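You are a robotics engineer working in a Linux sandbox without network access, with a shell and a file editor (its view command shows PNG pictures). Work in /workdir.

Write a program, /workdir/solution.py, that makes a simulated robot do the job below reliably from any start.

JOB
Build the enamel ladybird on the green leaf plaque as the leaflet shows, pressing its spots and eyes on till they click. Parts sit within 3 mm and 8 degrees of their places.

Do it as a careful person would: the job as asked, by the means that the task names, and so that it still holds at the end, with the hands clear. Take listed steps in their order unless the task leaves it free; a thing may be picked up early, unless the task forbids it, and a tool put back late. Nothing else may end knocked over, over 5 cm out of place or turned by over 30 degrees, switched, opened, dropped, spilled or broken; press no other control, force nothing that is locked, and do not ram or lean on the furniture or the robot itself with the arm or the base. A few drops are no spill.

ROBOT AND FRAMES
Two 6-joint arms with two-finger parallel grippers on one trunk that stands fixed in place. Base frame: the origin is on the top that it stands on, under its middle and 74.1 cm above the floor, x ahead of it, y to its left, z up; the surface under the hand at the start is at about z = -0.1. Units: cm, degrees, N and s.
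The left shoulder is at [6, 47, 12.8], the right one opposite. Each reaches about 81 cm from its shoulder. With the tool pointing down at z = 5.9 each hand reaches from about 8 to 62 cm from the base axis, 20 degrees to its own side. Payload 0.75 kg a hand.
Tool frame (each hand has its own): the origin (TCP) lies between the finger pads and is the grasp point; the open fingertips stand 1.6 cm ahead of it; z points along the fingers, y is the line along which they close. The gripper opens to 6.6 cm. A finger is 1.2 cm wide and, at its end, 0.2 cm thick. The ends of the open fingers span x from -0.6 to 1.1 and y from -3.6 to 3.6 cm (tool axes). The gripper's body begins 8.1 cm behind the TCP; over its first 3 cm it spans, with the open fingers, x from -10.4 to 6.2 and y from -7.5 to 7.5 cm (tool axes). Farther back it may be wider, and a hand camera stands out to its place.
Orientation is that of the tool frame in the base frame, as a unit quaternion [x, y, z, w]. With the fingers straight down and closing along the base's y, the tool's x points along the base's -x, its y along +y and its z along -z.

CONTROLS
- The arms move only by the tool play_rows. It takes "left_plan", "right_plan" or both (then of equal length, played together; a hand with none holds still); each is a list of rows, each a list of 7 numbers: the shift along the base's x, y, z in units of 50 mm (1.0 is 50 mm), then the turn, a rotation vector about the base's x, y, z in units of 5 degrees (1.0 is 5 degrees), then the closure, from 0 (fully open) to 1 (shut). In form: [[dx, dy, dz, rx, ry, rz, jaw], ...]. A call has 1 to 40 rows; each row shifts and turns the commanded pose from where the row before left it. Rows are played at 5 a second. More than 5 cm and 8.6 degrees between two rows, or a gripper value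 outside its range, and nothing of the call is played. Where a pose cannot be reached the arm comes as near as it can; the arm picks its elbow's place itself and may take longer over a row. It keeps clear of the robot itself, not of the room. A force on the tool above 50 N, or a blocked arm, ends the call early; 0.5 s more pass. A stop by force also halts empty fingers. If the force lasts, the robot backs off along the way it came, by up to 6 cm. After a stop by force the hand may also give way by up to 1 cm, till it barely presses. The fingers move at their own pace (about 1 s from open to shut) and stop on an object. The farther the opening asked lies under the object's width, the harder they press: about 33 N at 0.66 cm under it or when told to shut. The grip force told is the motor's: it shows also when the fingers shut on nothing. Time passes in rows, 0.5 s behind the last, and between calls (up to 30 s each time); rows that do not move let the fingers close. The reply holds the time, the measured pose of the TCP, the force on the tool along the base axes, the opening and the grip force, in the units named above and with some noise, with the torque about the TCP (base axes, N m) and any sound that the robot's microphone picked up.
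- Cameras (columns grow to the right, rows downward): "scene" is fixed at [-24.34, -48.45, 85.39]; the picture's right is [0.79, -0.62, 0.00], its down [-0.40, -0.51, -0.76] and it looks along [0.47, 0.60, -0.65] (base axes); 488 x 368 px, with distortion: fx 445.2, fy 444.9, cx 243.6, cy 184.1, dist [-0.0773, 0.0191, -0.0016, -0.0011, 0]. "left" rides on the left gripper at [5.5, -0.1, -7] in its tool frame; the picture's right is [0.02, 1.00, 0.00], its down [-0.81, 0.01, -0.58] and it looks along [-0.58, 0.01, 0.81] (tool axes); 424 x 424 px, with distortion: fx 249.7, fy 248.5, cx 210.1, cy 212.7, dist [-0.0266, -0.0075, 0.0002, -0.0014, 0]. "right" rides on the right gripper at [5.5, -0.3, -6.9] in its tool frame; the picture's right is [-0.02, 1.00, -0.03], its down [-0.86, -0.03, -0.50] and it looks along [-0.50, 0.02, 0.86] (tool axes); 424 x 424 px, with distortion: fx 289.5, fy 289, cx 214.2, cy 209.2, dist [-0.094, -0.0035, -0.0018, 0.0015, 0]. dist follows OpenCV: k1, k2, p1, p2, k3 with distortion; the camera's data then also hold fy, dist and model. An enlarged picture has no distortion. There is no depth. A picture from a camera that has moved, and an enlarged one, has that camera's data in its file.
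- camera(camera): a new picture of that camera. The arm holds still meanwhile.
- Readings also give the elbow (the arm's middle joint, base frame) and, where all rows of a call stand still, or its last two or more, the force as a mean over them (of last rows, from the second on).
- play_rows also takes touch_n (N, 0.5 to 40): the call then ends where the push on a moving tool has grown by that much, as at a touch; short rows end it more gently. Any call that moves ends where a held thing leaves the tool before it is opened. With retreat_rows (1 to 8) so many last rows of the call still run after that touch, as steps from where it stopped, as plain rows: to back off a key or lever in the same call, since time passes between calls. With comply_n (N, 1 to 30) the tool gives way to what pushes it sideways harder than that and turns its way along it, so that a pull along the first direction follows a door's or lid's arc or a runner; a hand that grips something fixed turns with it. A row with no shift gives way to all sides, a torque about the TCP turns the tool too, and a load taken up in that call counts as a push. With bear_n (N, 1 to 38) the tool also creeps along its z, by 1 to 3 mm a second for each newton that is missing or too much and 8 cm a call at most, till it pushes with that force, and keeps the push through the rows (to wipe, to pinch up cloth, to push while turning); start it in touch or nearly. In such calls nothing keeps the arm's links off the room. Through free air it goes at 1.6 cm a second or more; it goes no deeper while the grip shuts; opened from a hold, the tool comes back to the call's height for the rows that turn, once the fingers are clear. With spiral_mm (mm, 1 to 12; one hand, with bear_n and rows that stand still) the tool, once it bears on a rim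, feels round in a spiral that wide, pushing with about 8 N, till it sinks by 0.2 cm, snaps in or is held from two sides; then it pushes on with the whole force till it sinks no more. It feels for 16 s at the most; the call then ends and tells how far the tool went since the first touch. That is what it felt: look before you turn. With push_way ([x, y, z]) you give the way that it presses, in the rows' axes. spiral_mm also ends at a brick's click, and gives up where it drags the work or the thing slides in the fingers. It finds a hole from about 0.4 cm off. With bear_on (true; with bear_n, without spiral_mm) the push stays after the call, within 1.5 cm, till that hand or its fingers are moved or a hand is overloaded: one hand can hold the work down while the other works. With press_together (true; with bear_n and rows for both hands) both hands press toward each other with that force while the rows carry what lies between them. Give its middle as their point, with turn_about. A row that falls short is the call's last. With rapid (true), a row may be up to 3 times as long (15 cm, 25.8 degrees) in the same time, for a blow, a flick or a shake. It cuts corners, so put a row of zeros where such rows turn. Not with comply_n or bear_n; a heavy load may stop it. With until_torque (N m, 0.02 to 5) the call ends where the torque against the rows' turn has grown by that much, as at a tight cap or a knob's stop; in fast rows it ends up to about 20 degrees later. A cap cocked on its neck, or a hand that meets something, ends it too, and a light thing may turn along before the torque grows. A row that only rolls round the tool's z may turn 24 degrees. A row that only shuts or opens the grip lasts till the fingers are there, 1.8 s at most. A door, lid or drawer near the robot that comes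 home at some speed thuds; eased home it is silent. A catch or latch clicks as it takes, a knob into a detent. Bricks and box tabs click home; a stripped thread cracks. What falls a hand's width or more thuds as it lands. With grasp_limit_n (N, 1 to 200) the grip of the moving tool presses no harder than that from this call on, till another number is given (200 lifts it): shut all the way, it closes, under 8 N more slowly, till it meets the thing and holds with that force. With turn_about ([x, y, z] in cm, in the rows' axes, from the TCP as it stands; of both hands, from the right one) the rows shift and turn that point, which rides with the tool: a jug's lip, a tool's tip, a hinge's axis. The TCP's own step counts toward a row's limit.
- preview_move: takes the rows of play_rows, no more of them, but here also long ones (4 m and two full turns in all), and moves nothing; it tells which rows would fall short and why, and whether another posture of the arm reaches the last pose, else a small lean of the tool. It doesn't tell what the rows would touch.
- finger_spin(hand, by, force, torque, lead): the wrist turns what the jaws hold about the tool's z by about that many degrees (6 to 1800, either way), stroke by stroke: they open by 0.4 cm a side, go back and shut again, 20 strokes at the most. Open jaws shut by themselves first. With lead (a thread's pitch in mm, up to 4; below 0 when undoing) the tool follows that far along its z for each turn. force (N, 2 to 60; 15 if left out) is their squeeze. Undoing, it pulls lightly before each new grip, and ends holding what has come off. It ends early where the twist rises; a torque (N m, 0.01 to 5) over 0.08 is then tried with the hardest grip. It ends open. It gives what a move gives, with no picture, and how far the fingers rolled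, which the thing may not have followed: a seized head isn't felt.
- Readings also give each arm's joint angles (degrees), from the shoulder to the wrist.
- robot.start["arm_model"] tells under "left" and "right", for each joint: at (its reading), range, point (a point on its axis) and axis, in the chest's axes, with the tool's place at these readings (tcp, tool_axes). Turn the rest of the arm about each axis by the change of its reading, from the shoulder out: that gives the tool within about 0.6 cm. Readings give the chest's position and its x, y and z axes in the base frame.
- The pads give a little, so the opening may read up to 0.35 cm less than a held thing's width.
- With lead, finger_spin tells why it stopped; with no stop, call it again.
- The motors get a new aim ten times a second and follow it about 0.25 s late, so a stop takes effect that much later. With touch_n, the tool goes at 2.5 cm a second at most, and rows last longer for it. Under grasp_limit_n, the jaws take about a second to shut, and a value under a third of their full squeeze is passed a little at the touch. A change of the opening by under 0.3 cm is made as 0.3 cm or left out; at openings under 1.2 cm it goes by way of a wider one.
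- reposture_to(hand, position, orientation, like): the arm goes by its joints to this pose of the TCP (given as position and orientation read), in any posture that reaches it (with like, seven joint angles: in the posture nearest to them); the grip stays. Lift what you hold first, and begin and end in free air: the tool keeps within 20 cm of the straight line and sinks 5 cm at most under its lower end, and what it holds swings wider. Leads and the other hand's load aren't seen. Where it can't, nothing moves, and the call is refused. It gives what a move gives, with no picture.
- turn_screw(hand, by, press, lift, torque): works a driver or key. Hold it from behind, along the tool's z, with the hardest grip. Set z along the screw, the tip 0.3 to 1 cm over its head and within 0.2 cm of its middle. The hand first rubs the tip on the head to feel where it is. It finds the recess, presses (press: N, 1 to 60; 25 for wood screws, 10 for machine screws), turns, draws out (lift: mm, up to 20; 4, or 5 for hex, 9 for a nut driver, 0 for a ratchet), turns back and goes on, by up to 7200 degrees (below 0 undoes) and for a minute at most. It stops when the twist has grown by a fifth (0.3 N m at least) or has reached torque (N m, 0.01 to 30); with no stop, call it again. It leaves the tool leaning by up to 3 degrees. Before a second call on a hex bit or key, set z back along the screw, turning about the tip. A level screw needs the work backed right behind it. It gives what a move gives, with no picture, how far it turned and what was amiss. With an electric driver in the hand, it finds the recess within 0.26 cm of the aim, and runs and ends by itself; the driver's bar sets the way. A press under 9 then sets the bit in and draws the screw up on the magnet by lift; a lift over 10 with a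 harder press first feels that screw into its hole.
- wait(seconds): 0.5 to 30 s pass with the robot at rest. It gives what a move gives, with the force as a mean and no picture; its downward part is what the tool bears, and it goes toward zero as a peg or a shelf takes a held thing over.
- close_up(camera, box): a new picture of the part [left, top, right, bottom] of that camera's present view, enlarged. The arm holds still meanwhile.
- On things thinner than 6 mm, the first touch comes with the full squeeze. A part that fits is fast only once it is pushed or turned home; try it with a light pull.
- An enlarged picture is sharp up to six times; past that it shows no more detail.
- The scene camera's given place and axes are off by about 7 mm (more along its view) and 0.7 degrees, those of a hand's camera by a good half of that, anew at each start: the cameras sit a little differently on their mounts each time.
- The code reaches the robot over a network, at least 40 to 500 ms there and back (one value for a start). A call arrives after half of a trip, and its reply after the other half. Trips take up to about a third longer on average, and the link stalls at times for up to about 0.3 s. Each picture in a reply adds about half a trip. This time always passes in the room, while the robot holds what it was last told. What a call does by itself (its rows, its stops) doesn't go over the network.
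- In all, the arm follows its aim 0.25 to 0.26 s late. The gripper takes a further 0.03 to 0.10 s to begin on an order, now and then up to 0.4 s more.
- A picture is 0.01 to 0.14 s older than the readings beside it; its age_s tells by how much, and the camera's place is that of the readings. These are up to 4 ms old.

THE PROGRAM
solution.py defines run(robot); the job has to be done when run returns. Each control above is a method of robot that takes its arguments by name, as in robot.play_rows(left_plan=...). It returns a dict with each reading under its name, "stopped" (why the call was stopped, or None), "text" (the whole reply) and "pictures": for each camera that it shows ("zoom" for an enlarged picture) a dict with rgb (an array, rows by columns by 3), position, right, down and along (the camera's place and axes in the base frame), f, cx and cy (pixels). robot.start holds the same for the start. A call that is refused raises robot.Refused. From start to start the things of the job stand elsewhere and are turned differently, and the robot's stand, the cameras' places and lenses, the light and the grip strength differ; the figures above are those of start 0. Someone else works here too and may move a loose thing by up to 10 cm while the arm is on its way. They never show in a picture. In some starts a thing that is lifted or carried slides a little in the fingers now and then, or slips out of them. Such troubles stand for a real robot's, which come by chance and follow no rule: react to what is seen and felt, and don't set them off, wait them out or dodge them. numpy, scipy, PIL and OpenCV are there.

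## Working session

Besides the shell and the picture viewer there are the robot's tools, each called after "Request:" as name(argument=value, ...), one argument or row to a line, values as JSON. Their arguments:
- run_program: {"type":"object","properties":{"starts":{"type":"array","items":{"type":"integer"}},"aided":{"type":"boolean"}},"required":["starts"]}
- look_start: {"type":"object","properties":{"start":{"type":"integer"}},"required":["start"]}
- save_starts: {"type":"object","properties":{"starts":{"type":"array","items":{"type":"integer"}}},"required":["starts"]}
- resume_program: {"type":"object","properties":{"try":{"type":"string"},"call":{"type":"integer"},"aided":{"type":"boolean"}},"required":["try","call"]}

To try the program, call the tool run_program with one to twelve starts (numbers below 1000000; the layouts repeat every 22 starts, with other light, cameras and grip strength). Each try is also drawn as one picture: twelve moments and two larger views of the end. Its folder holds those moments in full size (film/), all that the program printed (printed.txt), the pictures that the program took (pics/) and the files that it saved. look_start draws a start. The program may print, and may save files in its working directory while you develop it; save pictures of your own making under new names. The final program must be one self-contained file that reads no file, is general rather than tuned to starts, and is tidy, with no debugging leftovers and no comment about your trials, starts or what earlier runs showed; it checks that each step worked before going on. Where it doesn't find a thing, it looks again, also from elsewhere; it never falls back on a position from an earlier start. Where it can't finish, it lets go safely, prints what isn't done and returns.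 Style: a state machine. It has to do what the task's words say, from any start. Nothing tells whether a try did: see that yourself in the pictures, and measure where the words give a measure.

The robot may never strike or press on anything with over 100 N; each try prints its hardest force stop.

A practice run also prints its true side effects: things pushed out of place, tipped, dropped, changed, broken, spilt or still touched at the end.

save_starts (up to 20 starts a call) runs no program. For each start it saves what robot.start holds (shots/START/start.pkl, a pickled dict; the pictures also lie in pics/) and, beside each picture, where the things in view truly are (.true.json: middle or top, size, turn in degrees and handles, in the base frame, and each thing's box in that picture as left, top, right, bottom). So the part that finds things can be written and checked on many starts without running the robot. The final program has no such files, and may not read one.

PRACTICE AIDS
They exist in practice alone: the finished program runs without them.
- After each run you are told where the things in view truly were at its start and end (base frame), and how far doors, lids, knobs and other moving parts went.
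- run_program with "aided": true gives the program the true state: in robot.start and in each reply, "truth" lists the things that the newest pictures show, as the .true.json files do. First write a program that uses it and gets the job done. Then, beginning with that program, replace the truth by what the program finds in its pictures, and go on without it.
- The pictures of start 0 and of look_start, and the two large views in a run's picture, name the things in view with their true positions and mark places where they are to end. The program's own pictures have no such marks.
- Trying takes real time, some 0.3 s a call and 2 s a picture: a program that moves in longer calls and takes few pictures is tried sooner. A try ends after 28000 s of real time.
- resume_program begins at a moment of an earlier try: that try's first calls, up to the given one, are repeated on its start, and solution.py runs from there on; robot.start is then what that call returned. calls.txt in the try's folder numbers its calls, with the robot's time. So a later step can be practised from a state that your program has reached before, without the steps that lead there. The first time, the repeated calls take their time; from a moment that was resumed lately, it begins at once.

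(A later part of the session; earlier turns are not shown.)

Request:
run_program(
  starts=[107,108,109,110,111,112,113,114,115,116,117,128],
  aided=true,
)

```text
start 107: the program ran to its end; ended at 2086 s after 1484 calls; force stops 0; side effects: none; picture: runs/018_start107/film.png
truly, at the start (base frame, cm): leaf plaque middle [35.3, 9.9, 1.3], turned -106.0 degrees; ladybird leg middle [37.0, 44.1, -0.1], turned -39.0 degrees; ladybird leg middle [37.3, 37.9, -0.1], turned 2.0 degrees; ladybird leg middle [22.6, 26.2, -0.1], turned 16.0 degrees; ladybird leg middle [55.7, 39.4, -0.1], turned -27.0 degrees; ladybird leg middle [52.4, 35.3, -0.1], turned 7.0 degrees; ladybird leg middle [44.0, 31.8, -0.1], turned -13.0 degrees; ladybird feeler middle [35.8, 28.3, -0.1], turned -37.0 degrees; ladybird feeler middle [45.3, 27.5, -0.1], turned 13.0 degrees; right wing case middle [22.7, -8.8, 0.0], turned -110.0 degrees; left wing case middle [29.3, -18.8, 0.0], turned -127.0 degrees; ladybird collar middle [33.6, -10.7, 0.0], turned -101.0 degrees; ladybird head middle [40.6, -23.3, 0.0], turned -123.0 degrees; ladybird spot middle [26.6, 44.5, 0.1], turned 69.0 degrees; ladybird spot middle [47.8, -23.1, 0.1], turned 91.0 degrees; ladybird spot middle [27.5, 23.8, 0.1], turned 74.0 degrees
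truly, at the end (base frame, cm): leaf plaque middle [35.1, 10.1, 1.3], turned -106.0 degrees; ladybird leg middle [30.8, 4.5, 0.8], turned -106.0 degrees; ladybird leg middle [34.9, 4.0, 0.8], turned -78.0 degrees; ladybird leg middle [27.1, 6.6, 0.8], turned -135.0 degrees; ladybird leg middle [34.5, 17.1, 0.8], turned 74.0 degrees; ladybird leg middle [30.0, 17.3, 0.8], turned 104.0 degrees; ladybird leg middle [38.1, 15.4, 0.8], turned 46.0 degrees; ladybird feeler middle [44.0, 9.9, 0.8], turned 12.0 degrees; ladybird feeler middle [42.8, 5.5, 0.8], turned -45.0 degrees; right wing case middle [31.0, 8.4, 1.9], turned -106.0 degrees; left wing case middle [32.4, 13.7, 1.9], turned -106.0 degrees; ladybird collar middle [38.0, 9.3, 1.9], turned -106.0 degrees; ladybird head middle [40.8, 8.4, 1.9], turned -105.0 degrees; ladybird spot middle [35.2, 12.0, 3.1], turned 54.0 degrees; ladybird spot middle [30.8, 8.9, 3.1], turned 45.0 degrees; ladybird spot middle [28.8, 13.6, 3.1], turned 76.0 degrees
STOP 540 stopped in row 6 (left hand): the held thing left the tool; the commanded pose is now the measured one
540 lost 8; 542 find_fallen 8; 987 relocate 14; 993 relocate 14; 1877s real

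start 108: the program ran to its end; ended at 2015 s after 1380 calls; force stops 0; side effects: none; picture: runs/018_start108/film.png
truly, at the start (base frame, cm): leaf plaque middle [36.2, 15.8, 1.7], turned -88.0 degrees; ladybird leg middle [29.8, 48.2, 0.3], turned 30.0 degrees; ladybird leg middle [31.4, 43.3, 0.3], turned -8.0 degrees; ladybird leg middle [30.1, 38.4, 0.3], turned 23.0 degrees; ladybird leg middle [45.2, 48.5, 0.3], turned -7.0 degrees; ladybird leg middle [44.3, 41.4, 0.3], turned 2.0 degrees; ladybird leg middle [40.7, 37.2, 0.3], turned 5.0 degrees; ladybird feeler middle [32.2, 34.6, 0.3], turned -12.0 degrees; ladybird feeler middle [42.9, 31.1, 0.3], turned -1.0 degrees; right wing case middle [26.0, -15.4, 0.4], turned -81.0 degrees; left wing case middle [27.8, -3.2, 0.4], turned -74.0 degrees; ladybird collar middle [38.2, -20.8, 0.4], turned 94.0 degrees; ladybird head middle [38.5, -9.5, 0.4], turned 95.0 degrees; ladybird spot middle [17.9, 38.4, 0.5], turned 68.0 degrees; ladybird spot middle [18.7, 43.7, 0.5], turned 65.0 degrees; ladybird spot middle [48.3, -10.1, 0.5], turned 106.0 degrees
truly, at the end (base frame, cm): leaf plaque middle [36.2, 15.9, 1.7], turned -88.0 degrees; ladybird leg middle [33.1, 22.9, 1.3], turned 93.0 degrees; ladybird leg middle [29.1, 9.7, 1.3], turned -117.0 degrees; ladybird leg middle [28.5, 21.5, 1.3], turned 123.0 degrees; ladybird leg middle [38.0, 9.5, 1.3], turned -60.0 degrees; ladybird leg middle [37.4, 22.4, 1.3], turned 65.0 degrees; ladybird leg middle [33.8, 8.7, 1.3], turned -87.0 degrees; ladybird feeler middle [45.6, 13.7, 1.3], turned -26.0 degrees; ladybird feeler middle [45.3, 18.7, 1.3], turned 30.0 degrees; right wing case middle [32.5, 12.7, 2.4], turned -88.0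 degrees; left wing case middle [32.2, 18.7, 2.4], turned -87.0 degrees; ladybird collar middle [39.4, 16.0, 2.4], turned -87.0 degrees; ladybird head middle [42.6, 16.1, 2.4], turned -87.0 degrees; ladybird spot middle [28.5, 17.3, 3.8], turned 42.0 degrees; ladybird spot middle [35.8, 13.8, 3.8], turned 40.0 degrees; ladybird spot middle [32.2, 13.2, 3.8], turned -102.0 degrees
1622s real

start 109: the program ran to its end; ended at 859 s after 447 calls; force stops 0; side effects: none; picture: runs/018_start109/film.png
truly, at the start (base frame, cm): leaf plaque middle [39.1, 9.7, 1.2], turned -108.0 degrees; ladybird leg middle [31.9, 44.9, 0.0], turned 2.0 degrees; ladybird leg middle [36.1, 41.3, 0.0], turned 25.0 degrees; ladybird leg middle [36.9, 34.4, 0.0], turned 7.0 degrees; ladybird leg middle [48.9, 25.9, 0.0], turned -16.0 degrees; ladybird leg middle [60.7, 33.6, 0.0], turned 10.0 degrees; ladybird leg middle [41.4, 44.3, 0.0], turned 160.0 degrees; ladybird feeler middle [51.4, 32.1, 0.0], turned -156.0 degrees; ladybird feeler middle [36.2, 27.5, 0.0], turned 25.0 degrees; right wing case middle [20.2, -10.4, 0.0], turned -135.0 degrees; left wing case middle [32.1, -19.1, 0.0], turned -103.0 degrees; ladybird collar middle [34.5, -10.5, 0.0], turned 98.0 degrees; ladybird head middle [40.4, -10.0, 0.0], turned 74.0 degrees; ladybird spot middle [21.7, 40.6, 0.1], turned 113.0 degrees; ladybird spot middle [19.8, 30.4, 0.1], turned 34.0 degrees; ladybird spot middle [40.9, -21.9, 0.1], turned 73.0 degrees
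truly, at the end (base frame, cm): leaf plaque middle [39.1, 9.6, 1.2], turned -108.0 degrees; ladybird leg middle [34.4, 16.8, 0.8], turned 102.0 degrees; ladybird leg middle [42.2, 14.7, 0.8], turned 44.0 degrees; ladybird leg middle [38.7, 16.6, 0.8], turned 72.0 degrees; ladybird leg middle [38.6, 3.7, 0.8], turned -81.0 degrees; ladybird leg middle [60.7, 33.6, 0.0], turned 10.0 degrees; ladybird leg middle [34.7, 4.2, 0.8], turned -108.0 degrees; ladybird feeler middle [51.4, 32.1, 0.0], turned -156.0 degrees; ladybird feeler middle [36.2, 27.5, 0.0], turned 25.0 degrees; right wing case middle [20.2, -10.4, 0.0], turned -135.0 degrees; left wing case middle [32.1, -19.1, 0.0], turned -103.0 degrees; ladybird collar middle [34.5, -10.5, 0.0], turned 98.0 degrees; ladybird head middle [40.4, -10.0, 0.0], turned 74.0 degrees; ladybird spot middle [21.7, 40.6, 0.1], turned 113.0 degrees; ladybird spot middle [19.8, 30.4, 0.1], turned 34.0 degrees; ladybird spot middle [40.9, -21.9, 0.1], turned 73.0 degrees
350 search 5; 381 search 5; 413 search 5; 445 search 5; Not done: leg, feeler, feeler, left wing case, right wing case, collar, head, spot, spot, spot, spot, spot, spot, eye, eye
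571s real

start 110: the program ran to its end; ended at 3054 s after 2271 calls; force stops 0; side effects: none; picture: runs/018_start110/film.png
truly, at the start (base frame, cm): leaf plaque middle [41.1, 14.8, 1.7], turned -86.0 degrees; ladybird leg middle [47.4, 52.4, 0.4], turned -4.0 degrees; ladybird leg middle [41.1, 45.9, 0.4], turned -7.0 degrees; ladybird leg middle [40.8, 42.4, 0.4], turned -4.0 degrees; ladybird leg middle [58.3, 48.4, 0.4], turned -27.0 degrees; ladybird leg middle [55.8, 38.5, 0.4], turned 12.0 degrees; ladybird leg middle [42.8, 35.2, 0.4], turned -18.0 degrees; ladybird feeler middle [35.5, 33.6, 0.4], turned -30.0 degrees; ladybird feeler middle [49.7, 32.4, 0.4], turned -7.0 degrees; right wing case middle [21.5, -10.8, 0.4], turned -97.0 degrees; left wing case middle [28.4, 0.6, 0.4], turned -98.0 degrees; ladybird collar middle [44.3, -2.8, 0.4], turned -97.0 degrees; ladybird head middle [32.9, -8.8, 0.4], turned -79.0 degrees; ladybird spot middle [45.0, -13.6, 0.6], turned 66.0 degrees; ladybird spot middle [16.7, 38.9, 0.6], turned 86.0 degrees; ladybird spot middle [41.7, 28.5, 0.6], turned 65.0 degrees
truly, at the end (base frame, cm): leaf plaque middle [41.1, 14.7, 1.7], turned -86.0 degrees; ladybird leg middle [42.1, 20.6, 1.2], turned 65.0 degrees; ladybird leg middle [39.0, 8.2, 1.2], turned -87.0 degrees; ladybird leg middle [42.8, 9.1, 1.2], turned -59.0 degrees; ladybird leg middle [34.7, 8.9, 1.2], turned -117.0 degrees; ladybird leg middle [34.0, 19.6, 1.2], turned 124.0 degrees; ladybird leg middle [38.2, 20.9, 1.2], turned 94.0 degrees; ladybird feeler middle [49.6, 13.1, 1.2], turned -25.0 degrees; ladybird feeler middle [49.3, 17.5, 1.2], turned 31.0 degrees; right wing case middle [37.8, 11.8, 2.3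], turned -86.0 degrees; left wing case middle [37.5, 17.2, 2.3], turned -86.0 degrees; ladybird collar middle [44.0, 15.0, 2.3], turned -86.0 degrees; ladybird head middle [46.9, 15.1, 2.3], turned -85.0 degrees; ladybird spot middle [34.3, 12.7, 3.5], turned -101.0 degrees; ladybird spot middle [40.8, 12.9, 3.5], turned 61.0 degrees; ladybird spot middle [37.2, 16.7, 3.5], turned 42.0 degrees
557 slipped 7; 616 slipped 7; 648 slipped 7; 715 slipped 7; 774 slipped 7; 834 slipped 7; 893 slipped 7; 934 slipped 7; 963 slipped 7; 1024 slipped 7; 1130 find_fallen 7; 1227 relocate 8; STOP 1438 stopped in row 6 (left hand): the held thing left the tool; the commanded pose is now the measured one
1439 slipped 10; 1440 lost 10; 1442 find_fallen 10; 1674 press_top 12; 2009 search 17; 2402s real

start 111: the program ran to its end; ended at 1174 s after 642 calls; force stops 0; side effects: none; picture: runs/018_start111/film.png
truly, at the start (base frame, cm): leaf plaque middle [36.3, 17.1, 1.1], turned -95.0 degrees; ladybird leg middle [39.1, 54.2, -0.3], turned -9.0 degrees; ladybird leg middle [34.6, 48.6, -0.3], turned -3.0 degrees; ladybird leg middle [39.8, 40.0, -0.3], turned -5.0 degrees; ladybird leg middle [51.8, 48.6, -0.3], turned 19.0 degrees; ladybird leg middle [45.5, 46.7, -0.3], turned -41.0 degrees; ladybird leg middle [47.6, 41.0, -0.3], turned -6.0 degrees; ladybird feeler middle [39.4, 33.8, -0.3], turned 21.0 degrees; ladybird feeler middle [49.4, 35.2, -0.3], turned -16.0 degrees; right wing case middle [30.3, -3.1, -0.3], turned 95.0 degrees; left wing case middle [29.4, -13.5, -0.3], turned 88.0 degrees; ladybird collar middle [42.3, -5.3, -0.3], turned -64.0 degrees; ladybird head middle [40.8, -16.1, -0.3], turned -65.0 degrees; ladybird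 spot middle [23.9, 54.6, -0.1], turned 68.0 degrees; ladybird spot middle [25.6, 46.1, -0.1], turned 54.0 degrees; ladybird spot middle [49.8, -13.5, -0.1], turned 99.0 degrees
truly, at the end (base frame, cm): leaf plaque middle [36.3, 17.1, 1.1], turned -95.0 degrees; ladybird leg middle [29.4, 23.5, 0.6], turned 118.0 degrees; ladybird leg middle [34.4, 12.9, 1.4], turned -79.0 degrees; ladybird leg middle [35.4, 24.3, 0.8], turned 88.0 degrees; ladybird leg middle [34.1, 24.4, 0.6], turned 86.0 degrees; ladybird leg middle [38.3, 23.3, 0.6], turned 57.0 degrees; ladybird leg middle [37.3, 10.7, 0.6], turned -67.0 degrees; ladybird feeler middle [39.4, 33.8, -0.3], turned 21.0 degrees; ladybird feeler middle [49.4, 35.2, -0.3], turned -16.0 degrees; right wing case middle [30.3, -3.1, -0.3], turned 95.0 degrees; left wing case middle [29.4, -13.5, -0.3], turned 88.0 degrees; ladybird collar middle [42.3, -5.3, -0.3], turned -64.0 degrees; ladybird head middle [40.8, -16.1, -0.3], turned -65.0 degrees; ladybird spot middle [23.9, 54.6, -0.1], turned 68.0 degrees; ladybird spot middle [25.6, 46.1, -0.1], turned 54.0 degrees; ladybird spot middle [49.8, -13.5, -0.1], turned 99.0 degrees
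DROPS 108 relocate 0; 139 slipped 0; 140 lost 0; 140 find_fallen 0; 214 slipped 1; 215 lost 1; 215 find_fallen 1; 297 slipped 2; 298 lost 2; 298 find_fallen 2; 374 slipped 3; 375 lost 3; 375 find_fallen 3; 533 slipped 4; 534 lost 4; 534 find_fallen 4; 544 search 4; 576 search 4; 608 search 4; 640 search 4; Not done: leg, leg, feeler, feeler, left wing case, right wing case, collar, head, spot, spot, spot, spot, spot, spot, eye, eye
757s real

start 112: the program ran to its end; ended at 1913 s after 1486 calls; force stops 0; side effects: none; picture: runs/018_start112/film.png
truly, at the start (base frame, cm): leaf plaque middle [41.0, 14.4, 1.9], turned -87.0 degrees; ladybird leg middle [51.6, 31.2, 0.5], turned 161.0 degrees; ladybird leg middle [38.2, 47.5, 0.5], turned 8.0 degrees; ladybird leg middle [40.6, 42.4, 0.5], turned 13.0 degrees; ladybird leg middle [56.0, 44.4, 0.5], turned -21.0 degrees; ladybird leg middle [49.3, 40.8, 0.5], turned -12.0 degrees; ladybird leg middle [53.9, 36.6, 0.5], turned 9.0 degrees; ladybird feeler middle [38.3, 35.6, 0.5], turned -28.0 degrees; ladybird feeler middle [41.0, 51.6, 0.5], turned -179.0 degrees; right wing case middle [26.0, -3.3, 0.6], turned -103.0 degrees; left wing case middle [31.8, -13.7, 0.6], turned -95.0 degrees; ladybird collar middle [43.9, -4.9, 0.6], turned -88.0 degrees; ladybird head middle [36.6, -4.2, 0.6], turned -122.0 degrees; ladybird spot middle [26.2, 44.5, 0.7], turned 109.0 degrees; ladybird spot middle [26.1, 36.0, 0.7], turned 84.0 degrees; ladybird spot middle [33.0, 42.8, 0.7], turned 76.0 degrees
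truly, at the end (base frame, cm): leaf plaque middle [41.0, 14.5, 1.9], turned -87.0 degrees; ladybird leg middle [34.0, 8.3, 1.4], turned -117.0 degrees; ladybird leg middle [42.9, 8.4, 1.4], turned -59.0 degrees; ladybird leg middle [38.6, 7.4, 1.4], turned -87.0 degrees; ladybird leg middle [37.9, 21.3, 1.4], turned 93.0 degrees; ladybird leg middle [42.2, 20.8, 1.4], turned 65.0 degrees; ladybird leg middle [33.4, 19.9, 1.4], turned 123.0 degrees; ladybird feeler middle [49.9, 17.4, 1.4], turned 31.0 degrees; ladybird feeler middle [50.2, 12.6, 1.4], turned -25.0 degrees; right wing case middle [37.4, 11.4, 2.6], turned -87.0 degrees; left wing case middle [37.1, 17.3, 2.6], turned -87.0 degrees; ladybird collar middle [44.2, 14.7, 2.6], turned -86.0 degrees; ladybird head middle [47.3, 14.8, 2.6], turned -87.0 degrees; ladybird spot middle [40.5, 16.4, 3.9], turned 82.0 degrees; ladybird spot middle [33.4, 15.8, 3.9], turned 55.0 degrees; ladybird spot middle [36.8, 16.8, 3.9], turned 48.0 degrees
588 relocate 8; 840 search 11; 1734s real

start 113: the program ran to its end; ended at 1151 s after 906 calls; force stops 0; side effects: none; picture: runs/018_start113/film.png
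truly, at the start (base frame, cm): leaf plaque middle [34.8, 13.9, 1.5], turned -119.0 degrees; ladybird leg middle [39.2, 46.0, 0.3], turned -39.0 degrees; ladybird leg middle [39.7, 41.0, 0.3], turned 10.0 degrees; ladybird leg middle [34.2, 36.6, 0.3], turned -40.0 degrees; ladybird leg middle [52.6, 26.6, 0.3], turned -11.0 degrees; ladybird leg middle [37.4, 30.7, 0.3], turned -14.0 degrees; ladybird leg middle [45.6, 35.4, 0.3], turned 1.0 degrees; ladybird feeler middle [45.4, 47.7, 0.3], turned -1.0 degrees; ladybird feeler middle [57.0, 44.7, 0.3], turned 0.0 degrees; right wing case middle [25.5, -4.9, 0.3], turned -104.0 degrees; left wing case middle [24.4, -14.8, 0.3], turned -104.0 degrees; ladybird collar middle [38.6, -15.7, 0.3], turned 87.0 degrees; ladybird head middle [37.6, -5.1, 0.3], turned 98.0 degrees; ladybird spot middle [50.2, 2.1, 0.5], turned 111.0 degrees; ladybird spot middle [57.9, -20.5, 0.5], turned 91.0 degrees; ladybird spot middle [27.0, 36.2, 0.5], turned 116.0 degrees
truly, at the end (base frame, cm): leaf plaque middle [34.9, 13.7, 1.5], turned -119.0 degrees; ladybird leg middle [29.5, 9.3, 1.1], turned -118.0 degrees; ladybird leg middle [35.8, 20.6, 1.1], turned 60.0 degrees; ladybird leg middle [33.3, 7.9, 1.1], turned -91.0 degrees; ladybird leg middle [26.4, 12.2, 1.1], turned -149.0 degrees; ladybird leg middle [31.6, 21.7, 1.1], turned 91.0 degrees; ladybird leg middle [39.0, 18.1, 1.1], turned 33.0 degrees; ladybird feeler middle [43.4, 11.6, 1.1], turned -1.0 degrees; ladybird feeler middle [42.2, 47.8, 0.3], turned 5.0 degrees; right wing case middle [25.5, -4.9, 0.3], turned -104.0 degrees; left wing case middle [24.4, -14.8, 0.3], turned -104.0 degrees; ladybird collar middle [38.6, -15.7, 0.3], turned 87.0 degrees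; ladybird head middle [37.6, -5.1, 0.3], turned 98.0 degrees; ladybird spot middle [50.2, 2.1, 0.5], turned 111.0 degrees; ladybird spot middle [57.9, -20.5, 0.5], turned 91.0 degrees; ladybird spot middle [27.0, 36.2, 0.5], turned 116.0 degrees
Not done: feeler, left wing case, right wing case, collar, head, spot, spot, spot, spot, spot, spot, eye, eye
782s real

start 114: the program ran to its end; ended at 1405 s after 918 calls; force stops 0; side effects: none; picture: runs/018_start114/film.png
truly, at the start (base frame, cm): leaf plaque middle [29.2, 19.1, 0.8], turned -78.0 degrees; ladybird leg middle [26.7, 55.2, -0.5], turned 3.0 degrees; ladybird leg middle [28.7, 49.7, -0.5], turned 25.0 degrees; ladybird leg middle [27.0, 42.0, -0.5], turned -23.0 degrees; ladybird leg middle [40.8, 54.5, -0.5], turned -7.0 degrees; ladybird leg middle [39.1, 50.5, -0.5], turned 18.0 degrees; ladybird leg middle [39.5, 44.0, -0.5], turned -10.0 degrees; ladybird feeler middle [32.0, -10.8, -0.5], turned -66.0 degrees; ladybird feeler middle [39.8, 40.8, -0.5], turned -2.0 degrees; right wing case middle [22.2, -10.6, -0.4], turned -76.0 degrees; left wing case middle [16.8, 4.3, -0.4], turned -80.0 degrees; ladybird collar middle [30.8, 3.1, -0.4], turned -123.0 degrees; ladybird head middle [30.8, 36.5, -0.4], turned -19.0 degrees; ladybird spot middle [21.2, 54.3, -0.3], turned 88.0 degrees; ladybird spot middle [22.6, 39.8, -0.3], turned 73.0 degrees; ladybird spot middle [49.7, -11.5, -0.3], turned 65.0 degrees
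truly, at the end (base frame, cm): leaf plaque middle [29.3, 19.0, 0.8], turned -78.0 degrees; ladybird leg middle [28.2, 12.1, 0.4], turned -78.0 degrees; ladybird leg middle [21.7, 22.9, 0.4], turned 132.0 degrees; ladybird leg middle [29.6, 24.9, 0.4], turned 74.0 degrees; ladybird leg middle [23.9, 12.3, 0.4], turned -109.0 degrees; ladybird leg middle [25.6, 24.8, 0.4], turned 102.0 degrees; ladybird leg middle [31.9, 13.5, 0.4], turned -50.0 degrees; ladybird feeler middle [38.1, 18.5, 0.4], turned -17.0 degrees; ladybird feeler middle [37.2, 22.9, 0.4], turned 40.0 degrees; right wing case middle [22.2, -10.6, -0.4], turned -76.0 degrees; left wing case middle [24.2, 18.9, 3.0], turned -80.0 degrees; ladybird collar middle [30.8, 3.1, -0.4], turned -123.0 degrees; ladybird head middle [30.8, 36.5, -0.4], turned -19.0 degrees; ladybird spot middle [21.2, 54.3, -0.3], turned 88.0 degrees; ladybird spot middle [22.6, 39.8, -0.3], turned 73.0 degrees; ladybird spot middle [49.7, -11.5, -0.3], turned 65.0 degrees
DROPS 129 slipped 0; 130 lost 0; 130 find_fallen 0; 253 slipped 2; 254 lost 2; 254 find_fallen 2; 409 slipped 4; 410 lost 4; 410 find_fallen 4; 683 slipped 7; 684 lost 7; 684 find_fallen 7; 808 slipped 8; 809 lost 8; 809 find_fallen 8; 820 search 8; 852 search 8; 884 search 8; 916 search 8; Not done: left wing case, right wing case, collar, head, spot, spot, spot, spot, spot, spot, eye, eye
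967s real

start 115: the program ran to its end; ended at 2326 s after 1603 calls; force stops 0; side effects: none; picture: runs/018_start115/film.png
truly, at the start (base frame, cm): leaf plaque middle [36.9, 13.0, 1.8], turned -86.0 degrees; ladybird leg middle [34.8, 44.4, 0.5], turned -1.0 degrees; ladybird leg middle [33.5, 38.8, 0.5], turned -8.0 degrees; ladybird leg middle [34.6, 34.4, 0.5], turned 20.0 degrees; ladybird leg middle [48.8, 46.8, 0.5], turned -35.0 degrees; ladybird leg middle [43.9, 42.5, 0.5], turned 8.0 degrees; ladybird leg middle [47.1, 35.3, 0.5], turned -7.0 degrees; ladybird feeler middle [36.2, 27.9, 0.5], turned -7.0 degrees; ladybird feeler middle [47.8, 30.0, 0.5], turned 27.0 degrees; right wing case middle [28.0, -9.4, 0.5], turned -101.0 degrees; left wing case middle [24.7, -18.2, 0.5], turned -68.0 degrees; ladybird collar middle [44.6, -8.4, 0.5], turned -49.0 degrees; ladybird head middle [42.3, -25.0, 0.5], turned -125.0 degrees; ladybird spot middle [45.3, -2.7, 0.7], turned 79.0 degrees; ladybird spot middle [11.8, 31.2, 0.7], turned 83.0 degrees; ladybird spot middle [10.9, 24.4, 0.7], turned 105.0 degrees
truly, at the end (base frame, cm): leaf plaque middle [36.9, 13.1, 1.8], turned -86.0 degrees; ladybird leg middle [34.6, 6.2, 1.4], turned -87.0 degrees; ladybird leg middle [38.0, 19.3, 1.4], turned 66.0 degrees; ladybird leg middle [33.8, 19.7, 1.4], turned 93.0 degrees; ladybird leg middle [29.5, 18.3, 1.4], turned 123.0 degrees; ladybird leg middle [38.7, 7.1, 1.4], turned -59.0 degrees; ladybird leg middle [30.2, 7.0, 1.4], turned -116.0 degrees; ladybird feeler middle [45.6, 16.0, 1.4], turned 32.0 degrees; ladybird feeler middle [45.9, 11.3, 1.4], turned -25.0 degrees; right wing case middle [33.5, 10.1, 2.5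], turned -86.0 degrees; left wing case middle [33.1, 15.7, 2.5], turned -87.0 degrees; ladybird collar middle [40.0, 13.4, 2.5], turned -87.0 degrees; ladybird head middle [43.0, 13.5, 2.5], turned -85.0 degrees; ladybird spot middle [36.6, 11.2, 3.8], turned 52.0 degrees; ladybird spot middle [29.5, 14.3, 3.8], turned 84.0 degrees; ladybird spot middle [36.3, 15.0, 3.8], turned 78.0 degrees
202 relocate 2; 1318 relocate 18; 1339 relocate 18; 1361 relocate 18; 1383 relocate 18; 1404 relocate 18; 1425 relocate 18; 1446 relocate 18; 1468 relocate 18; 1489 relocate 18; 1511 relocate 18; 1532 relocate 18; 1553 relocate 18; 1574 relocate 18; 1596 relocate 18; Not done: eye, eye
1828s real

start 116: the program ran to its end; ended at 1007 s after 605 calls; force stops 0; side effects: none; picture: runs/018_start116/film.png
truly, at the start (base frame, cm): leaf plaque middle [26.7, 13.7, 1.2], turned -87.0 degrees; ladybird leg middle [20.5, 45.7, -0.1], turned -21.0 degrees; ladybird leg middle [22.2, 41.4, -0.1], turned 12.0 degrees; ladybird leg middle [24.9, 38.3, -0.1], turned -7.0 degrees; ladybird leg middle [31.3, 47.9, -0.1], turned -6.0 degrees; ladybird leg middle [37.7, 43.9, -0.1], turned 20.0 degrees; ladybird leg middle [37.9, 38.5, -0.1], turned 10.0 degrees; ladybird feeler middle [30.8, 28.9, -0.1], turned 4.0 degrees; ladybird feeler middle [34.8, 33.8, -0.1], turned -2.0 degrees; right wing case middle [13.9, -4.0, -0.1], turned -65.0 degrees; left wing case middle [22.1, -15.1, -0.1], turned -87.0 degrees; ladybird collar middle [36.5, -6.4, -0.1], turned -99.0 degrees; ladybird head middle [32.5, -19.3, -0.1], turned -120.0 degrees; ladybird spot middle [46.8, -10.2, 0.1], turned 108.0 degrees; ladybird spot middle [36.4, -15.2, 0.1], turned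 105.0 degrees; ladybird spot middle [8.9, 31.3, 0.1], turned 65.0 degrees
truly, at the end (base frame, cm): leaf plaque middle [26.7, 13.8, 1.2], turned -87.0 degrees; ladybird leg middle [28.4, 8.0, 0.8], turned -60.0 degrees; ladybird leg middle [19.5, 19.0, 0.8], turned 122.0 degrees; ladybird leg middle [25.4, 21.5, 0.8], turned 97.0 degrees; ladybird leg middle [23.7, 20.3, 0.8], turned 93.0 degrees; ladybird leg middle [27.8, 19.9, 0.8], turned 65.0 degrees; ladybird leg middle [17.3, 18.9, 0.9], turned 95.0 degrees; ladybird feeler middle [30.8, 28.9, -0.1], turned 4.0 degrees; ladybird feeler middle [34.8, 33.8, -0.1], turned -2.0 degrees; right wing case middle [13.9, -4.0, -0.1], turned -65.0 degrees; left wing case middle [22.1, -15.1, -0.1], turned -87.0 degrees; ladybird collar middle [36.5, -6.4, -0.1], turned -99.0 degrees; ladybird head middle [32.5, -19.3, -0.1], turned -120.0 degrees; ladybird spot middle [46.8, -10.2, 0.1], turned 108.0 degrees; ladybird spot middle [36.4, -15.2, 0.1], turned 105.0 degrees; ladybird spot middle [8.9, 31.3, 0.1], turned 65.0 degrees
DROPS 182 slipped 1; 183 lost 1; 183 find_fallen 1; 269 slipped 2; 270 lost 2; 270 find_fallen 2; 448 slipped 3; 449 lost 3; 449 find_fallen 3; 508 search 4; 539 search 4; 571 search 4; 603 search 4; Not done: leg, leg, feeler, feeler, left wing case, right wing case, collar, head, spot, spot, spot, spot, spot, spot, eye, eye
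753s real

start 117: the program ran to its end; ended at 2248 s after 1661 calls; force stops 0; side effects: none; picture: runs/018_start117/film.png
truly, at the start (base frame, cm): leaf plaque middle [35.5, 18.5, 1.5], turned -114.0 degrees; ladybird leg middle [38.9, 50.8, 0.1], turned 4.0 degrees; ladybird leg middle [39.0, 45.2, 0.1], turned -31.0 degrees; ladybird leg middle [37.5, 39.2, 0.1], turned -11.0 degrees; ladybird leg middle [48.6, 45.7, 0.1], turned -7.0 degrees; ladybird leg middle [58.0, 41.7, 0.1], turned -3.0 degrees; ladybird leg middle [47.5, 39.7, 0.1], turned -23.0 degrees; ladybird feeler middle [33.3, 34.7, 0.1], turned -24.0 degrees; ladybird feeler middle [52.5, 33.0, 0.1], turned 21.0 degrees; right wing case middle [22.8, 2.1, 0.2], turned 89.0 degrees; left wing case middle [25.5, -10.9, 0.2], turned 75.0 degrees; ladybird collar middle [44.4, -3.0, 0.2], turned -87.0 degrees; ladybird head middle [34.9, -17.2, 0.2], turned -98.0 degrees; ladybird spot middle [42.7, -17.2, 0.3], turned 43.0 degrees; ladybird spot middle [20.2, 36.1, 0.3], turned 80.0 degrees; ladybird spot middle [35.5, -1.9, 0.3], turned 67.0 degrees
truly, at the end (base frame, cm): leaf plaque middle [35.5, 18.5, 1.5], turned -114.0 degrees; ladybird leg middle [39.7, 23.8, 1.1], turned 38.0 degrees; ladybird leg middle [35.9, 26.3, 1.1], turned 66.0 degrees; ladybird leg middle [30.0, 13.1, 1.1], turned -114.0 degrees; ladybird leg middle [34.3, 11.9, 1.1], turned -86.0 degrees; ladybird leg middle [26.2, 16.1, 1.1], turned -144.0 degrees; ladybird leg middle [31.2, 27.1, 1.1], turned 96.0 degrees; ladybird feeler middle [45.2, 16.9, 1.1], turned 3.0 degrees; ladybird feeler middle [43.1, 12.4, 1.1], turned -53.0 degrees; right wing case middle [30.8, 17.3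, 2.3], turned -114.0 degrees; left wing case middle [33.2, 22.9, 2.3], turned -115.0 degrees; ladybird collar middle [38.6, 17.2, 2.3], turned -114.0 degrees; ladybird head middle [41.5, 15.9, 2.3], turned -115.0 degrees; ladybird spot middle [29.2, 23.3, 3.6], turned 19.0 degrees; ladybird spot middle [32.8, 22.6, 3.6], turned 48.0 degrees; ladybird spot middle [34.3, 16.8, 3.6], turned 47.0 degrees
462 relocate 7; 523 search 8; 933 press_top 12; 1014 press_top 13; 1252 press_top 15; 1371 press_top 16; 1395 search 17; 1504 press_top 17; 2323s real

start 128: the program ran to its end; ended at 1146 s after 532 calls; force stops 0; side effects: none; picture: runs/018_start128/film.png
truly, at the start (base frame, cm): leaf plaque middle [39.1, 12.2, 1.2], turned -74.0 degrees; ladybird leg middle [39.0, 47.3, -0.1], turned 29.0 degrees; ladybird leg middle [58.6, 35.2, -0.1], turned -156.0 degrees; ladybird leg middle [38.0, 28.5, -0.1], turned -10.0 degrees; ladybird leg middle [46.8, 28.4, -0.1], turned 164.0 degrees; ladybird leg middle [52.2, 41.4, -0.1], turned -37.0 degrees; ladybird leg middle [47.8, 33.7, -0.1], turned -11.0 degrees; ladybird feeler middle [36.0, 37.4, -0.1], turned -2.0 degrees; ladybird feeler middle [40.2, 40.4, -0.1], turned -4.0 degrees; right wing case middle [24.7, -19.9, 0.0], turned -97.0 degrees; left wing case middle [25.5, -3.1, 0.0], turned -61.0 degrees; ladybird collar middle [33.5, -10.6, 0.0], turned -125.0 degrees; ladybird head middle [34.2, -19.0, 0.0], turned -97.0 degrees; ladybird spot middle [56.2, -25.5, 0.1], turned 65.0 degrees; ladybird spot middle [24.2, 40.1, 0.1], turned 49.0 degrees; ladybird spot middle [28.5, 37.1, 0.1], turned 67.0 degrees
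truly, at the end (base frame, cm): leaf plaque middle [39.9, 13.5, 1.2], turned -78.0 degrees; ladybird leg middle [34.3, 18.6, 0.8], turned 111.0 degrees; ladybird leg middle [32.5, 18.6, 1.0], turned 123.0 degrees; ladybird leg middle [34.2, 22.1, 0.7], turned 112.0 degrees; ladybird leg middle [36.2, 19.2, 0.8], turned 103.0 degrees; ladybird leg middle [40.1, 19.4, 0.8], turned 74.0 degrees; ladybird leg middle [38.3, 16.9, 1.4], turned 92.0 degrees; ladybird feeler middle [36.0, 37.4, -0.1], turned -2.0 degrees; ladybird feeler middle [40.2, 40.4, -0.1], turned -4.0 degrees; right wing case middle [24.7, -19.9, 0.0], turned -97.0 degrees; left wing case middle [25.5, -3.1, 0.0], turned -61.0 degrees; ladybird collar middle [33.5, -10.6, 0.0], turned -125.0 degrees; ladybird head middle [34.2, -19.0, 0.0], turned -97.0 degrees; ladybird spot middle [56.2, -25.5, 0.1], turned 65.0 degrees; ladybird spot middle [24.2, 40.1, 0.1], turned 49.0 degrees; ladybird spot middle [28.5, 37.1, 0.1], turned 67.0 degrees
DROPS 136 slipped 0; 137 lost 0; 137 find_fallen 0; 206 slipped 1; 207 lost 1; 207 find_fallen 1; 269 find_fallen 1; 300 follow_plaque 1; 349 relocate 2; 352 find_fallen 2; 425 slipped 2; 426 lost 2; 426 find_fallen 2; 435 search 2; 466 search 2; 498 search 2; 530 search 2; Not done: leg, leg, leg, leg, feeler, feeler, left wing case, right wing case, collar, head, spot, spot, spot, spot, spot, spot, eye, eye
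750s real
```

```bash
cd /workdir && wc -l src/*.py dev/*.py && cat src/10_geometry.py src/20_kit.py
```

```text
   188 src/10_geometry.py
   112 src/20_kit.py
   178 src/30_vision.py
   347 src/40_arm.py
   152 src/50_calibration.py
   180 src/60_finding.py
    65 src/65_boards.py
   212 src/70_bench.py
   405 src/80_job.py
    35 dev/base0.py
    32 dev/base1.py
     5 dev/base2.py
    16 dev/cal1.py
    31 dev/cal2.py
     4 dev/ed.py
    48 dev/exp_survey.py
    49 dev/fit_finger.py
    53 dev/fit_parts.py
    59 dev/fit_parts2.py
    35 dev/fit_plaque.py
    62 dev/lib.py
    17 dev/montage.py
    14 dev/outl.py
    14 dev/ramp.py
     6 dev/ramp2.py
    11 dev/ramp3.py
    20 dev/ramp4.py
    17 dev/rect0.py
    13 dev/rect1.py
    49 dev/shapefit.py
     9 dev/show.py
    17 dev/stat.py
    24 dev/t1.py
    15 dev/t2.py
    22 dev/t3.py
    15 dev/t4.py
     7 dev/t5.py
    10 dev/t6.py
    98 dev/trace.py
     1 dev/tw.py
    10 dev/tw_drop.py
  2657 total
import collections
import copy
import itertools
import re

import cv2
import numpy as np
from scipy.spatial import ConvexHull
from scipy.spatial.transform import Rotation


# ---------------------------------------------------------------- poses (cm, degrees)

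def rot(vector):
    """Rotation matrix of a rotation vector."""
    return cv2.Rodrigues(np.radians(np.asarray(vector, float)))[0]


def rotvec(matrix):
    axis = (matrix - matrix.T)[[2, 0, 1], [1, 2, 0]] / 2
    sine = np.sqrt(axis @ axis)
    if sine < 1e-3 and np.trace(matrix) < 0:
        return Rotation.from_matrix(matrix).as_rotvec(degrees=True)
    return axis * np.degrees(np.arctan2(sine, (np.trace(matrix) - 1) / 2)) / (sine + 1e-15)


def pose(position=(0, 0, 0), turn=(0, 0, 0)):
    """4 x 4 transform; turn is a rotation vector or a matrix."""
    t = np.eye(4)
    t[:3, :3] = turn if np.ndim(turn) == 2 else rot(turn)
    t[:3, 3] = position
    return t


def flat(x, y, z, yaw):
    return pose((x, y, z), (0, 0, yaw))


def inv(t):
    return np.linalg.inv(t)


def apply(t, points):
    return np.asarray(points, float) @ t[:3, :3].T + t[:3, 3]


def scaling(size):
    return np.diag([size, size, size, 1.0])


def yaw_of(t):
    return np.degrees(np.arctan2(t[1, 0] - t[0, 1], t[0, 0] + t[1, 1]))


def tilt_of(t):
    return np.degrees(np.arccos(np.clip(t[2, 2], -1, 1)))


def wrap(angle):
    return (angle + 180) % 360 - 180


def norm(vector):
    return np.linalg.norm(vector, axis=-1)


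def circle(x, y, radius, count=24):
    a = np.arange(count) * 2 * np.pi / count
    return np.c_[x + radius * np.cos(a), y + radius * np.sin(a)]


def level(outline, z):
    return np.c_[outline, np.full(len(outline), z)]


# ---------------------------------------------------------------- solids

class Solid:
    """A convex body, with the rims of its holes or marks as closed lines."""

    def __init__(self, points, rims=()):
        self.points = np.vstack([points, *rims])
        hull = ConvexHull(points)
        self.planes = np.unique(hull.equations.round(5), axis=0)
        self.centre = (points.max(0) + points.min(0)) / 2
        self.radius = norm(points - self.centre).max()
        ends, faces = [], []
        for i, others in enumerate(hull.neighbors):
            for k, j in enumerate(others):
                if i < j and hull.equations[i, :3] @ hull.equations[j, :3] < 0.99999:
                    ends.append(np.delete(hull.simplices[i], k))
                    faces.append(hull.equations[[i, j]])
        sharp = [a[:3] @ b[:3] < 0.45 for a, b in faces]
        first = len(points)
        for rim in rims:
            face = self.planes[np.argmax(self.planes @ np.append(rim.mean(0), 1))]
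            for k in range(len(rim)):
                ends.append((first + k, first + (k + 1) % len(rim)))
                faces.append((face, face))
                sharp.append(True)
            first += len(rim)
        self.ends, self.faces, self.sharp = np.array(ends), np.array(faces), np.array(sharp)

    def at(self, t):
        """A copy that is moved, and perhaps scaled."""
        other, size = copy.copy(self), norm(t[:3, 0])
        other.points, other.centre, other.radius = apply(t, self.points), apply(t, self.centre), size * self.radius
        other.planes, other.faces = size * self.planes @ inv(t), size * self.faces @ inv(t)
        return other

    def edges(self, eye):
        """Index pairs of the outline and the sharp edges that face the eye."""
        facing = (self.faces @ np.append(eye, 1) > 0).sum(1)
        return self.ends[(facing == 1) | ((facing == 2) & self.sharp)]

    def hides(self, points, eye, margin):
        """Which of the points this body, grown by the margin, hides from the eye."""
        rays = eye - points
        off = norm(np.cross(self.centre - points, rays)) / norm(rays)
        near = np.flatnonzero(off < self.radius + 2 * abs(margin))
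        height = points[near] @ self.planes[:, :3].T + self.planes[:, 3] - margin
        slope = rays[near] @ self.planes[:, :3].T + 1e-12
        cut = -height / slope
        enter = np.where(slope < 0, cut, 0).max(1, initial=0)
        leave = np.where(slope > 0, cut, 1).min(1, initial=1)
        hidden = np.zeros(len(points), bool)
        hidden[near] = enter < leave
        return hidden

    def distance(self, points):
        """About how far the points lie outside the body."""
        return (points @ self.planes[:, :3].T + self.planes[:, 3]).max(1)


def clearance(solids, points, enough=5.0):
    """About how far the points stay from all the solids."""
    least = enough
    middle = points.mean(0)
    radius = norm(points - middle).max()
    for solid in solids:
        if norm(solid.centre - middle) - solid.radius - radius < least:
            least = min(least, solid.distance(points).min())
    return least


def inset(outline, by):
    """A convex outline moved inward."""
    along = np.roll(outline, -1, 0) - outline
    normal = along[:, ::-1] * [-1, 1] / norm(along)[:, None]
    normal *= np.sign(normal[0] @ (outline.mean(0) - outline[0]))
    before = np.roll(normal, 1, 0)
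    return outline + by * (normal + before) / (1 + (normal * before).sum(1))[:, None]


def prism(outline, low, high, bevel=0.0, rims=()):
    outline = np.asarray(outline, float)
    layers = [level(outline, low), level(outline, high - bevel)]
    if bevel:
        layers.append(level(inset(outline, bevel), high))
    return Solid(np.vstack(layers), rims)


def lathe(x, y, profile, count=24, rims=()):
    """A turned body from (radius, z) pairs."""
    return Solid(np.vstack([level(circle(x, y, r, count), z) for r, z in profile]), rims)


def box(x0, x1, y0, y1):
    return np.array([(x0, y0), (x1, y0), (x1, y1), (x0, y1)], float)


def mirrored(half):
    return np.vstack([half, np.multiply(half, [1, -1])[::-1]])


def footprint(solids, spacing=0.3):
    """Points along the outline of the solids as seen from above, and their outward normals."""
    hulls = [ConvexHull(solid.points[:, :2]) for solid in solids]
    points, normals = [], []
    for hull in hulls:
        corners = hull.points[np.append(hull.vertices, hull.vertices[0])]
        way = np.append(0, np.cumsum(norm(np.diff(corners, axis=0))))
        for mark in np.linspace(0, way[-1], int(way[-1] / spacing), endpoint=False):
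            point = np.array([np.interp(mark, way, corners[:, 0]), np.interp(mark, way, corners[:, 1]), 1])
            if all((other.equations @ point).max() > -0.01 for other in hulls):
                points.append(point[:2])
                normals.append(hull.equations[np.argmax(hull.equations @ point), :2])
    return np.array(points), np.array(normals)

# ---------------------------------------------------------------- the kit at its nominal size
# Plaque frame: origin on the table under its middle, x toward the ladybird's head.

LEAF_TOP, BODY_TOP, PIN_TOP = 0.9, 2.0, 3.7
SHELL_TOP = BODY_TOP + 1.1
LEG_PINS = [(0.4, 4.0, 62), (-2.6, 4.4, 90), (-5.8, 3.6, 120)]
FEELER_PIN = (7.05, 1.4, 28)
WING_PINS = [(-0.4, 1.9), (-3.9, 2.4), (-7.2, 1.65)]
COLLAR_PIN, HEAD_PIN = (3.05, 2.0), (5.5, 1.3)
SOCKET = [level(circle(0, 0, 0.35), 0)]


def plaque_solids():
    def pin(x, y, low, high):
        return lathe(x, y, [(0.295, low), (0.295, high - 0.17), (0.182, high)], 16,
                     [level(circle(x, y, 0.182, 16), high)])

    a = np.radians(np.arange(0, 360, 10))
    leaf = np.c_[12.95 * np.cos(a), 11.15 * np.sin(a) * (1 - 0.1 * np.cos(a))]
    body = mirrored([(5.976, 1.783), (3.783, 2.686), (-4.05, 3.053), (-8.179, 1.742)])
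    solids = [prism(leaf, 0.24, LEAF_TOP, 0.02), prism(body, LEAF_TOP, 1.97)]
    for side in (1, -1):
        for x, y, heading in LEG_PINS + [FEELER_PIN]:
            solids.append(pin(x, side * y, LEAF_TOP, 1.88))
            for edge in (1, -1):
                guide = level(box(1.83, 2.77, 0.437 * edge, 0.702 * edge), 0)
                guide = apply(flat(x, side * y, 0, side * heading), guide)
                solids.append(prism(guide[:, :2], LEAF_TOP, 1.3))
        solids += [pin(x, side * y, 1.97, PIN_TOP) for x, y in WING_PINS + [HEAD_PIN]]
        solids.append(pin(COLLAR_PIN[0], side * COLLAR_PIN[1], 1.97, 3.0))
    return solids


def plate(outline, holes, thickness):
    return prism(outline, 0, thickness, rims=[level(circle(x, y, 0.352), thickness) for x, y in holes])


def limb_solids(length, foot):
    """Ring about the origin, shaft along x, round foot."""
    return [plate(circle(0, 0, 0.74, 32), [(0, 0)], 0.99),
            prism(box(0.65, length - foot + 0.1, -0.33, 0.33), 0, 0.94),
            prism(circle(length, 0, foot, 32), 0, 0.92, 0.02)]


def wing_solids(side):
    a = np.linspace(np.arccos(4.38 / 6.79), np.pi - 0.017, 28)
    outline = np.vstack([(1.97, 0.095), np.c_[6.79 * np.cos(a) - 2.41, 5.57 * np.sin(a)]])
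    return [plate(outline * [1, side], [(x, side * y) for x, y in WING_PINS], 1.11)]


def collar_solids():
    outline = mirrored([(2.14, 4.18), (3.24, 3.7), (4.04, 2.87)])
    return [plate(outline, mirrored([COLLAR_PIN]), 1.06)]


def head_solids():
    a = np.radians(np.linspace(-90, 90, 25))
    return [plate(np.c_[4.21 + 3.79 * np.cos(a), 2.8 * np.sin(a)], mirrored([HEAD_PIN]), 1.09)]


def spot_solids():
    return [lathe(0, 0, [(0.98, 0), (0.98, 0.8), (0.9, 1.08), (0.8, 1.24), (0.35, 1.39)], 32, SOCKET)]


def eye_solids():
    dome = [(0.792 * np.cos(a), 0.847 + 0.45 * np.sin(a)) for a in np.radians(np.arange(0, 65, 16))]
    return [lathe(0, 0, [(0.792, 0)] + dome, 32, SOCKET), prism(circle(0, 0, 0.34), 1.0, 1.275)]


class Kind:
    """A kind of part. grip is where the pads close on it (x, y, z, yaw), width what they span."""

    def __init__(self, name, colour, solids, grip, width, holes=((0, 0),)):
        self.name, self.colour, self.solids, self.width = name, colour, solids, width
        self.grip, self.holes = flat(*grip), level(holes, 0)
        self.points = np.vstack([solid.points for solid in solids])
        self.height = self.points[:, 2].max()
        self.round = name in ("spot", "eye")
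        self.rim, self.normals = footprint(solids)
        self.middle = np.append((self.rim.max(0) + self.rim.min(0)) / 2, self.height / 2)
        self.radius = norm(self.points - self.middle).max()


class Seat:
    """A part's place on the plaque, and how far its pins stand above that."""

    def __init__(self, kind, place, pin_top):
        self.kind, self.pose, self.pin = kind, flat(*place), pin_top - place[2]
        self.solids = [solid.at(self.pose) for solid in kind.solids]


PLAQUE = plaque_solids()
LEG = Kind("leg", "black", limb_solids(4.82, 0.57), (1.7, 0, 0.33, 0), 0.7)
FEELER = Kind("feeler", "gold", limb_solids(4.08, 0.7), (1.7, 0, 0.33, 0), 0.7)
LEFT_WING = Kind("left wing case", "red", wing_solids(1), (-2.41, 2.83, 0.42, 0), 5.5, mirrored(WING_PINS)[:3])
RIGHT_WING = Kind("right wing case", "red", wing_solids(-1), (-2.41, -2.83, 0.42, 0), 5.5, mirrored(WING_PINS)[3:])
COLLAR = Kind("collar", "white", collar_solids(), (3.09, 0, 0.55, 90), 1.9, mirrored([COLLAR_PIN]))
HEAD = Kind("head", "black", head_solids(), (6.1, 0, 0.4, 90), 3.77, mirrored([HEAD_PIN]))
SPOT = Kind("spot", "black", spot_solids(), (0, 0, 0.3, 0), 1.96)
EYE = Kind("eye", "white", eye_solids(), (0, 0, 0.3, 0), 1.58)
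KINDS = [LEFT_WING, RIGHT_WING, COLLAR, HEAD, LEG, FEELER, SPOT, EYE]

# The leaflet's steps, in their order.
STEPS = [
    [Seat(LEG, (x, side * y, LEAF_TOP, side * way), 1.88) for side in (1, -1) for x, y, way in LEG_PINS],
    [Seat(FEELER, (x, side * y, LEAF_TOP, side * way), 1.88) for side in (1, -1) for x, y, way in [FEELER_PIN]],
    [Seat(kind, (0, 0, BODY_TOP, 0), PIN_TOP) for kind in (LEFT_WING, RIGHT_WING)],
    [Seat(COLLAR, (0, 0, BODY_TOP, 0), 3.0), Seat(HEAD, (0, 0, BODY_TOP, 0), PIN_TOP)],
    [Seat(SPOT, (x, y, SHELL_TOP, 0), PIN_TOP) for x, y in mirrored(WING_PINS)],
    [Seat(EYE, (x, y, SHELL_TOP, 0), PIN_TOP) for x, y in mirrored([HEAD_PIN])],
]
```

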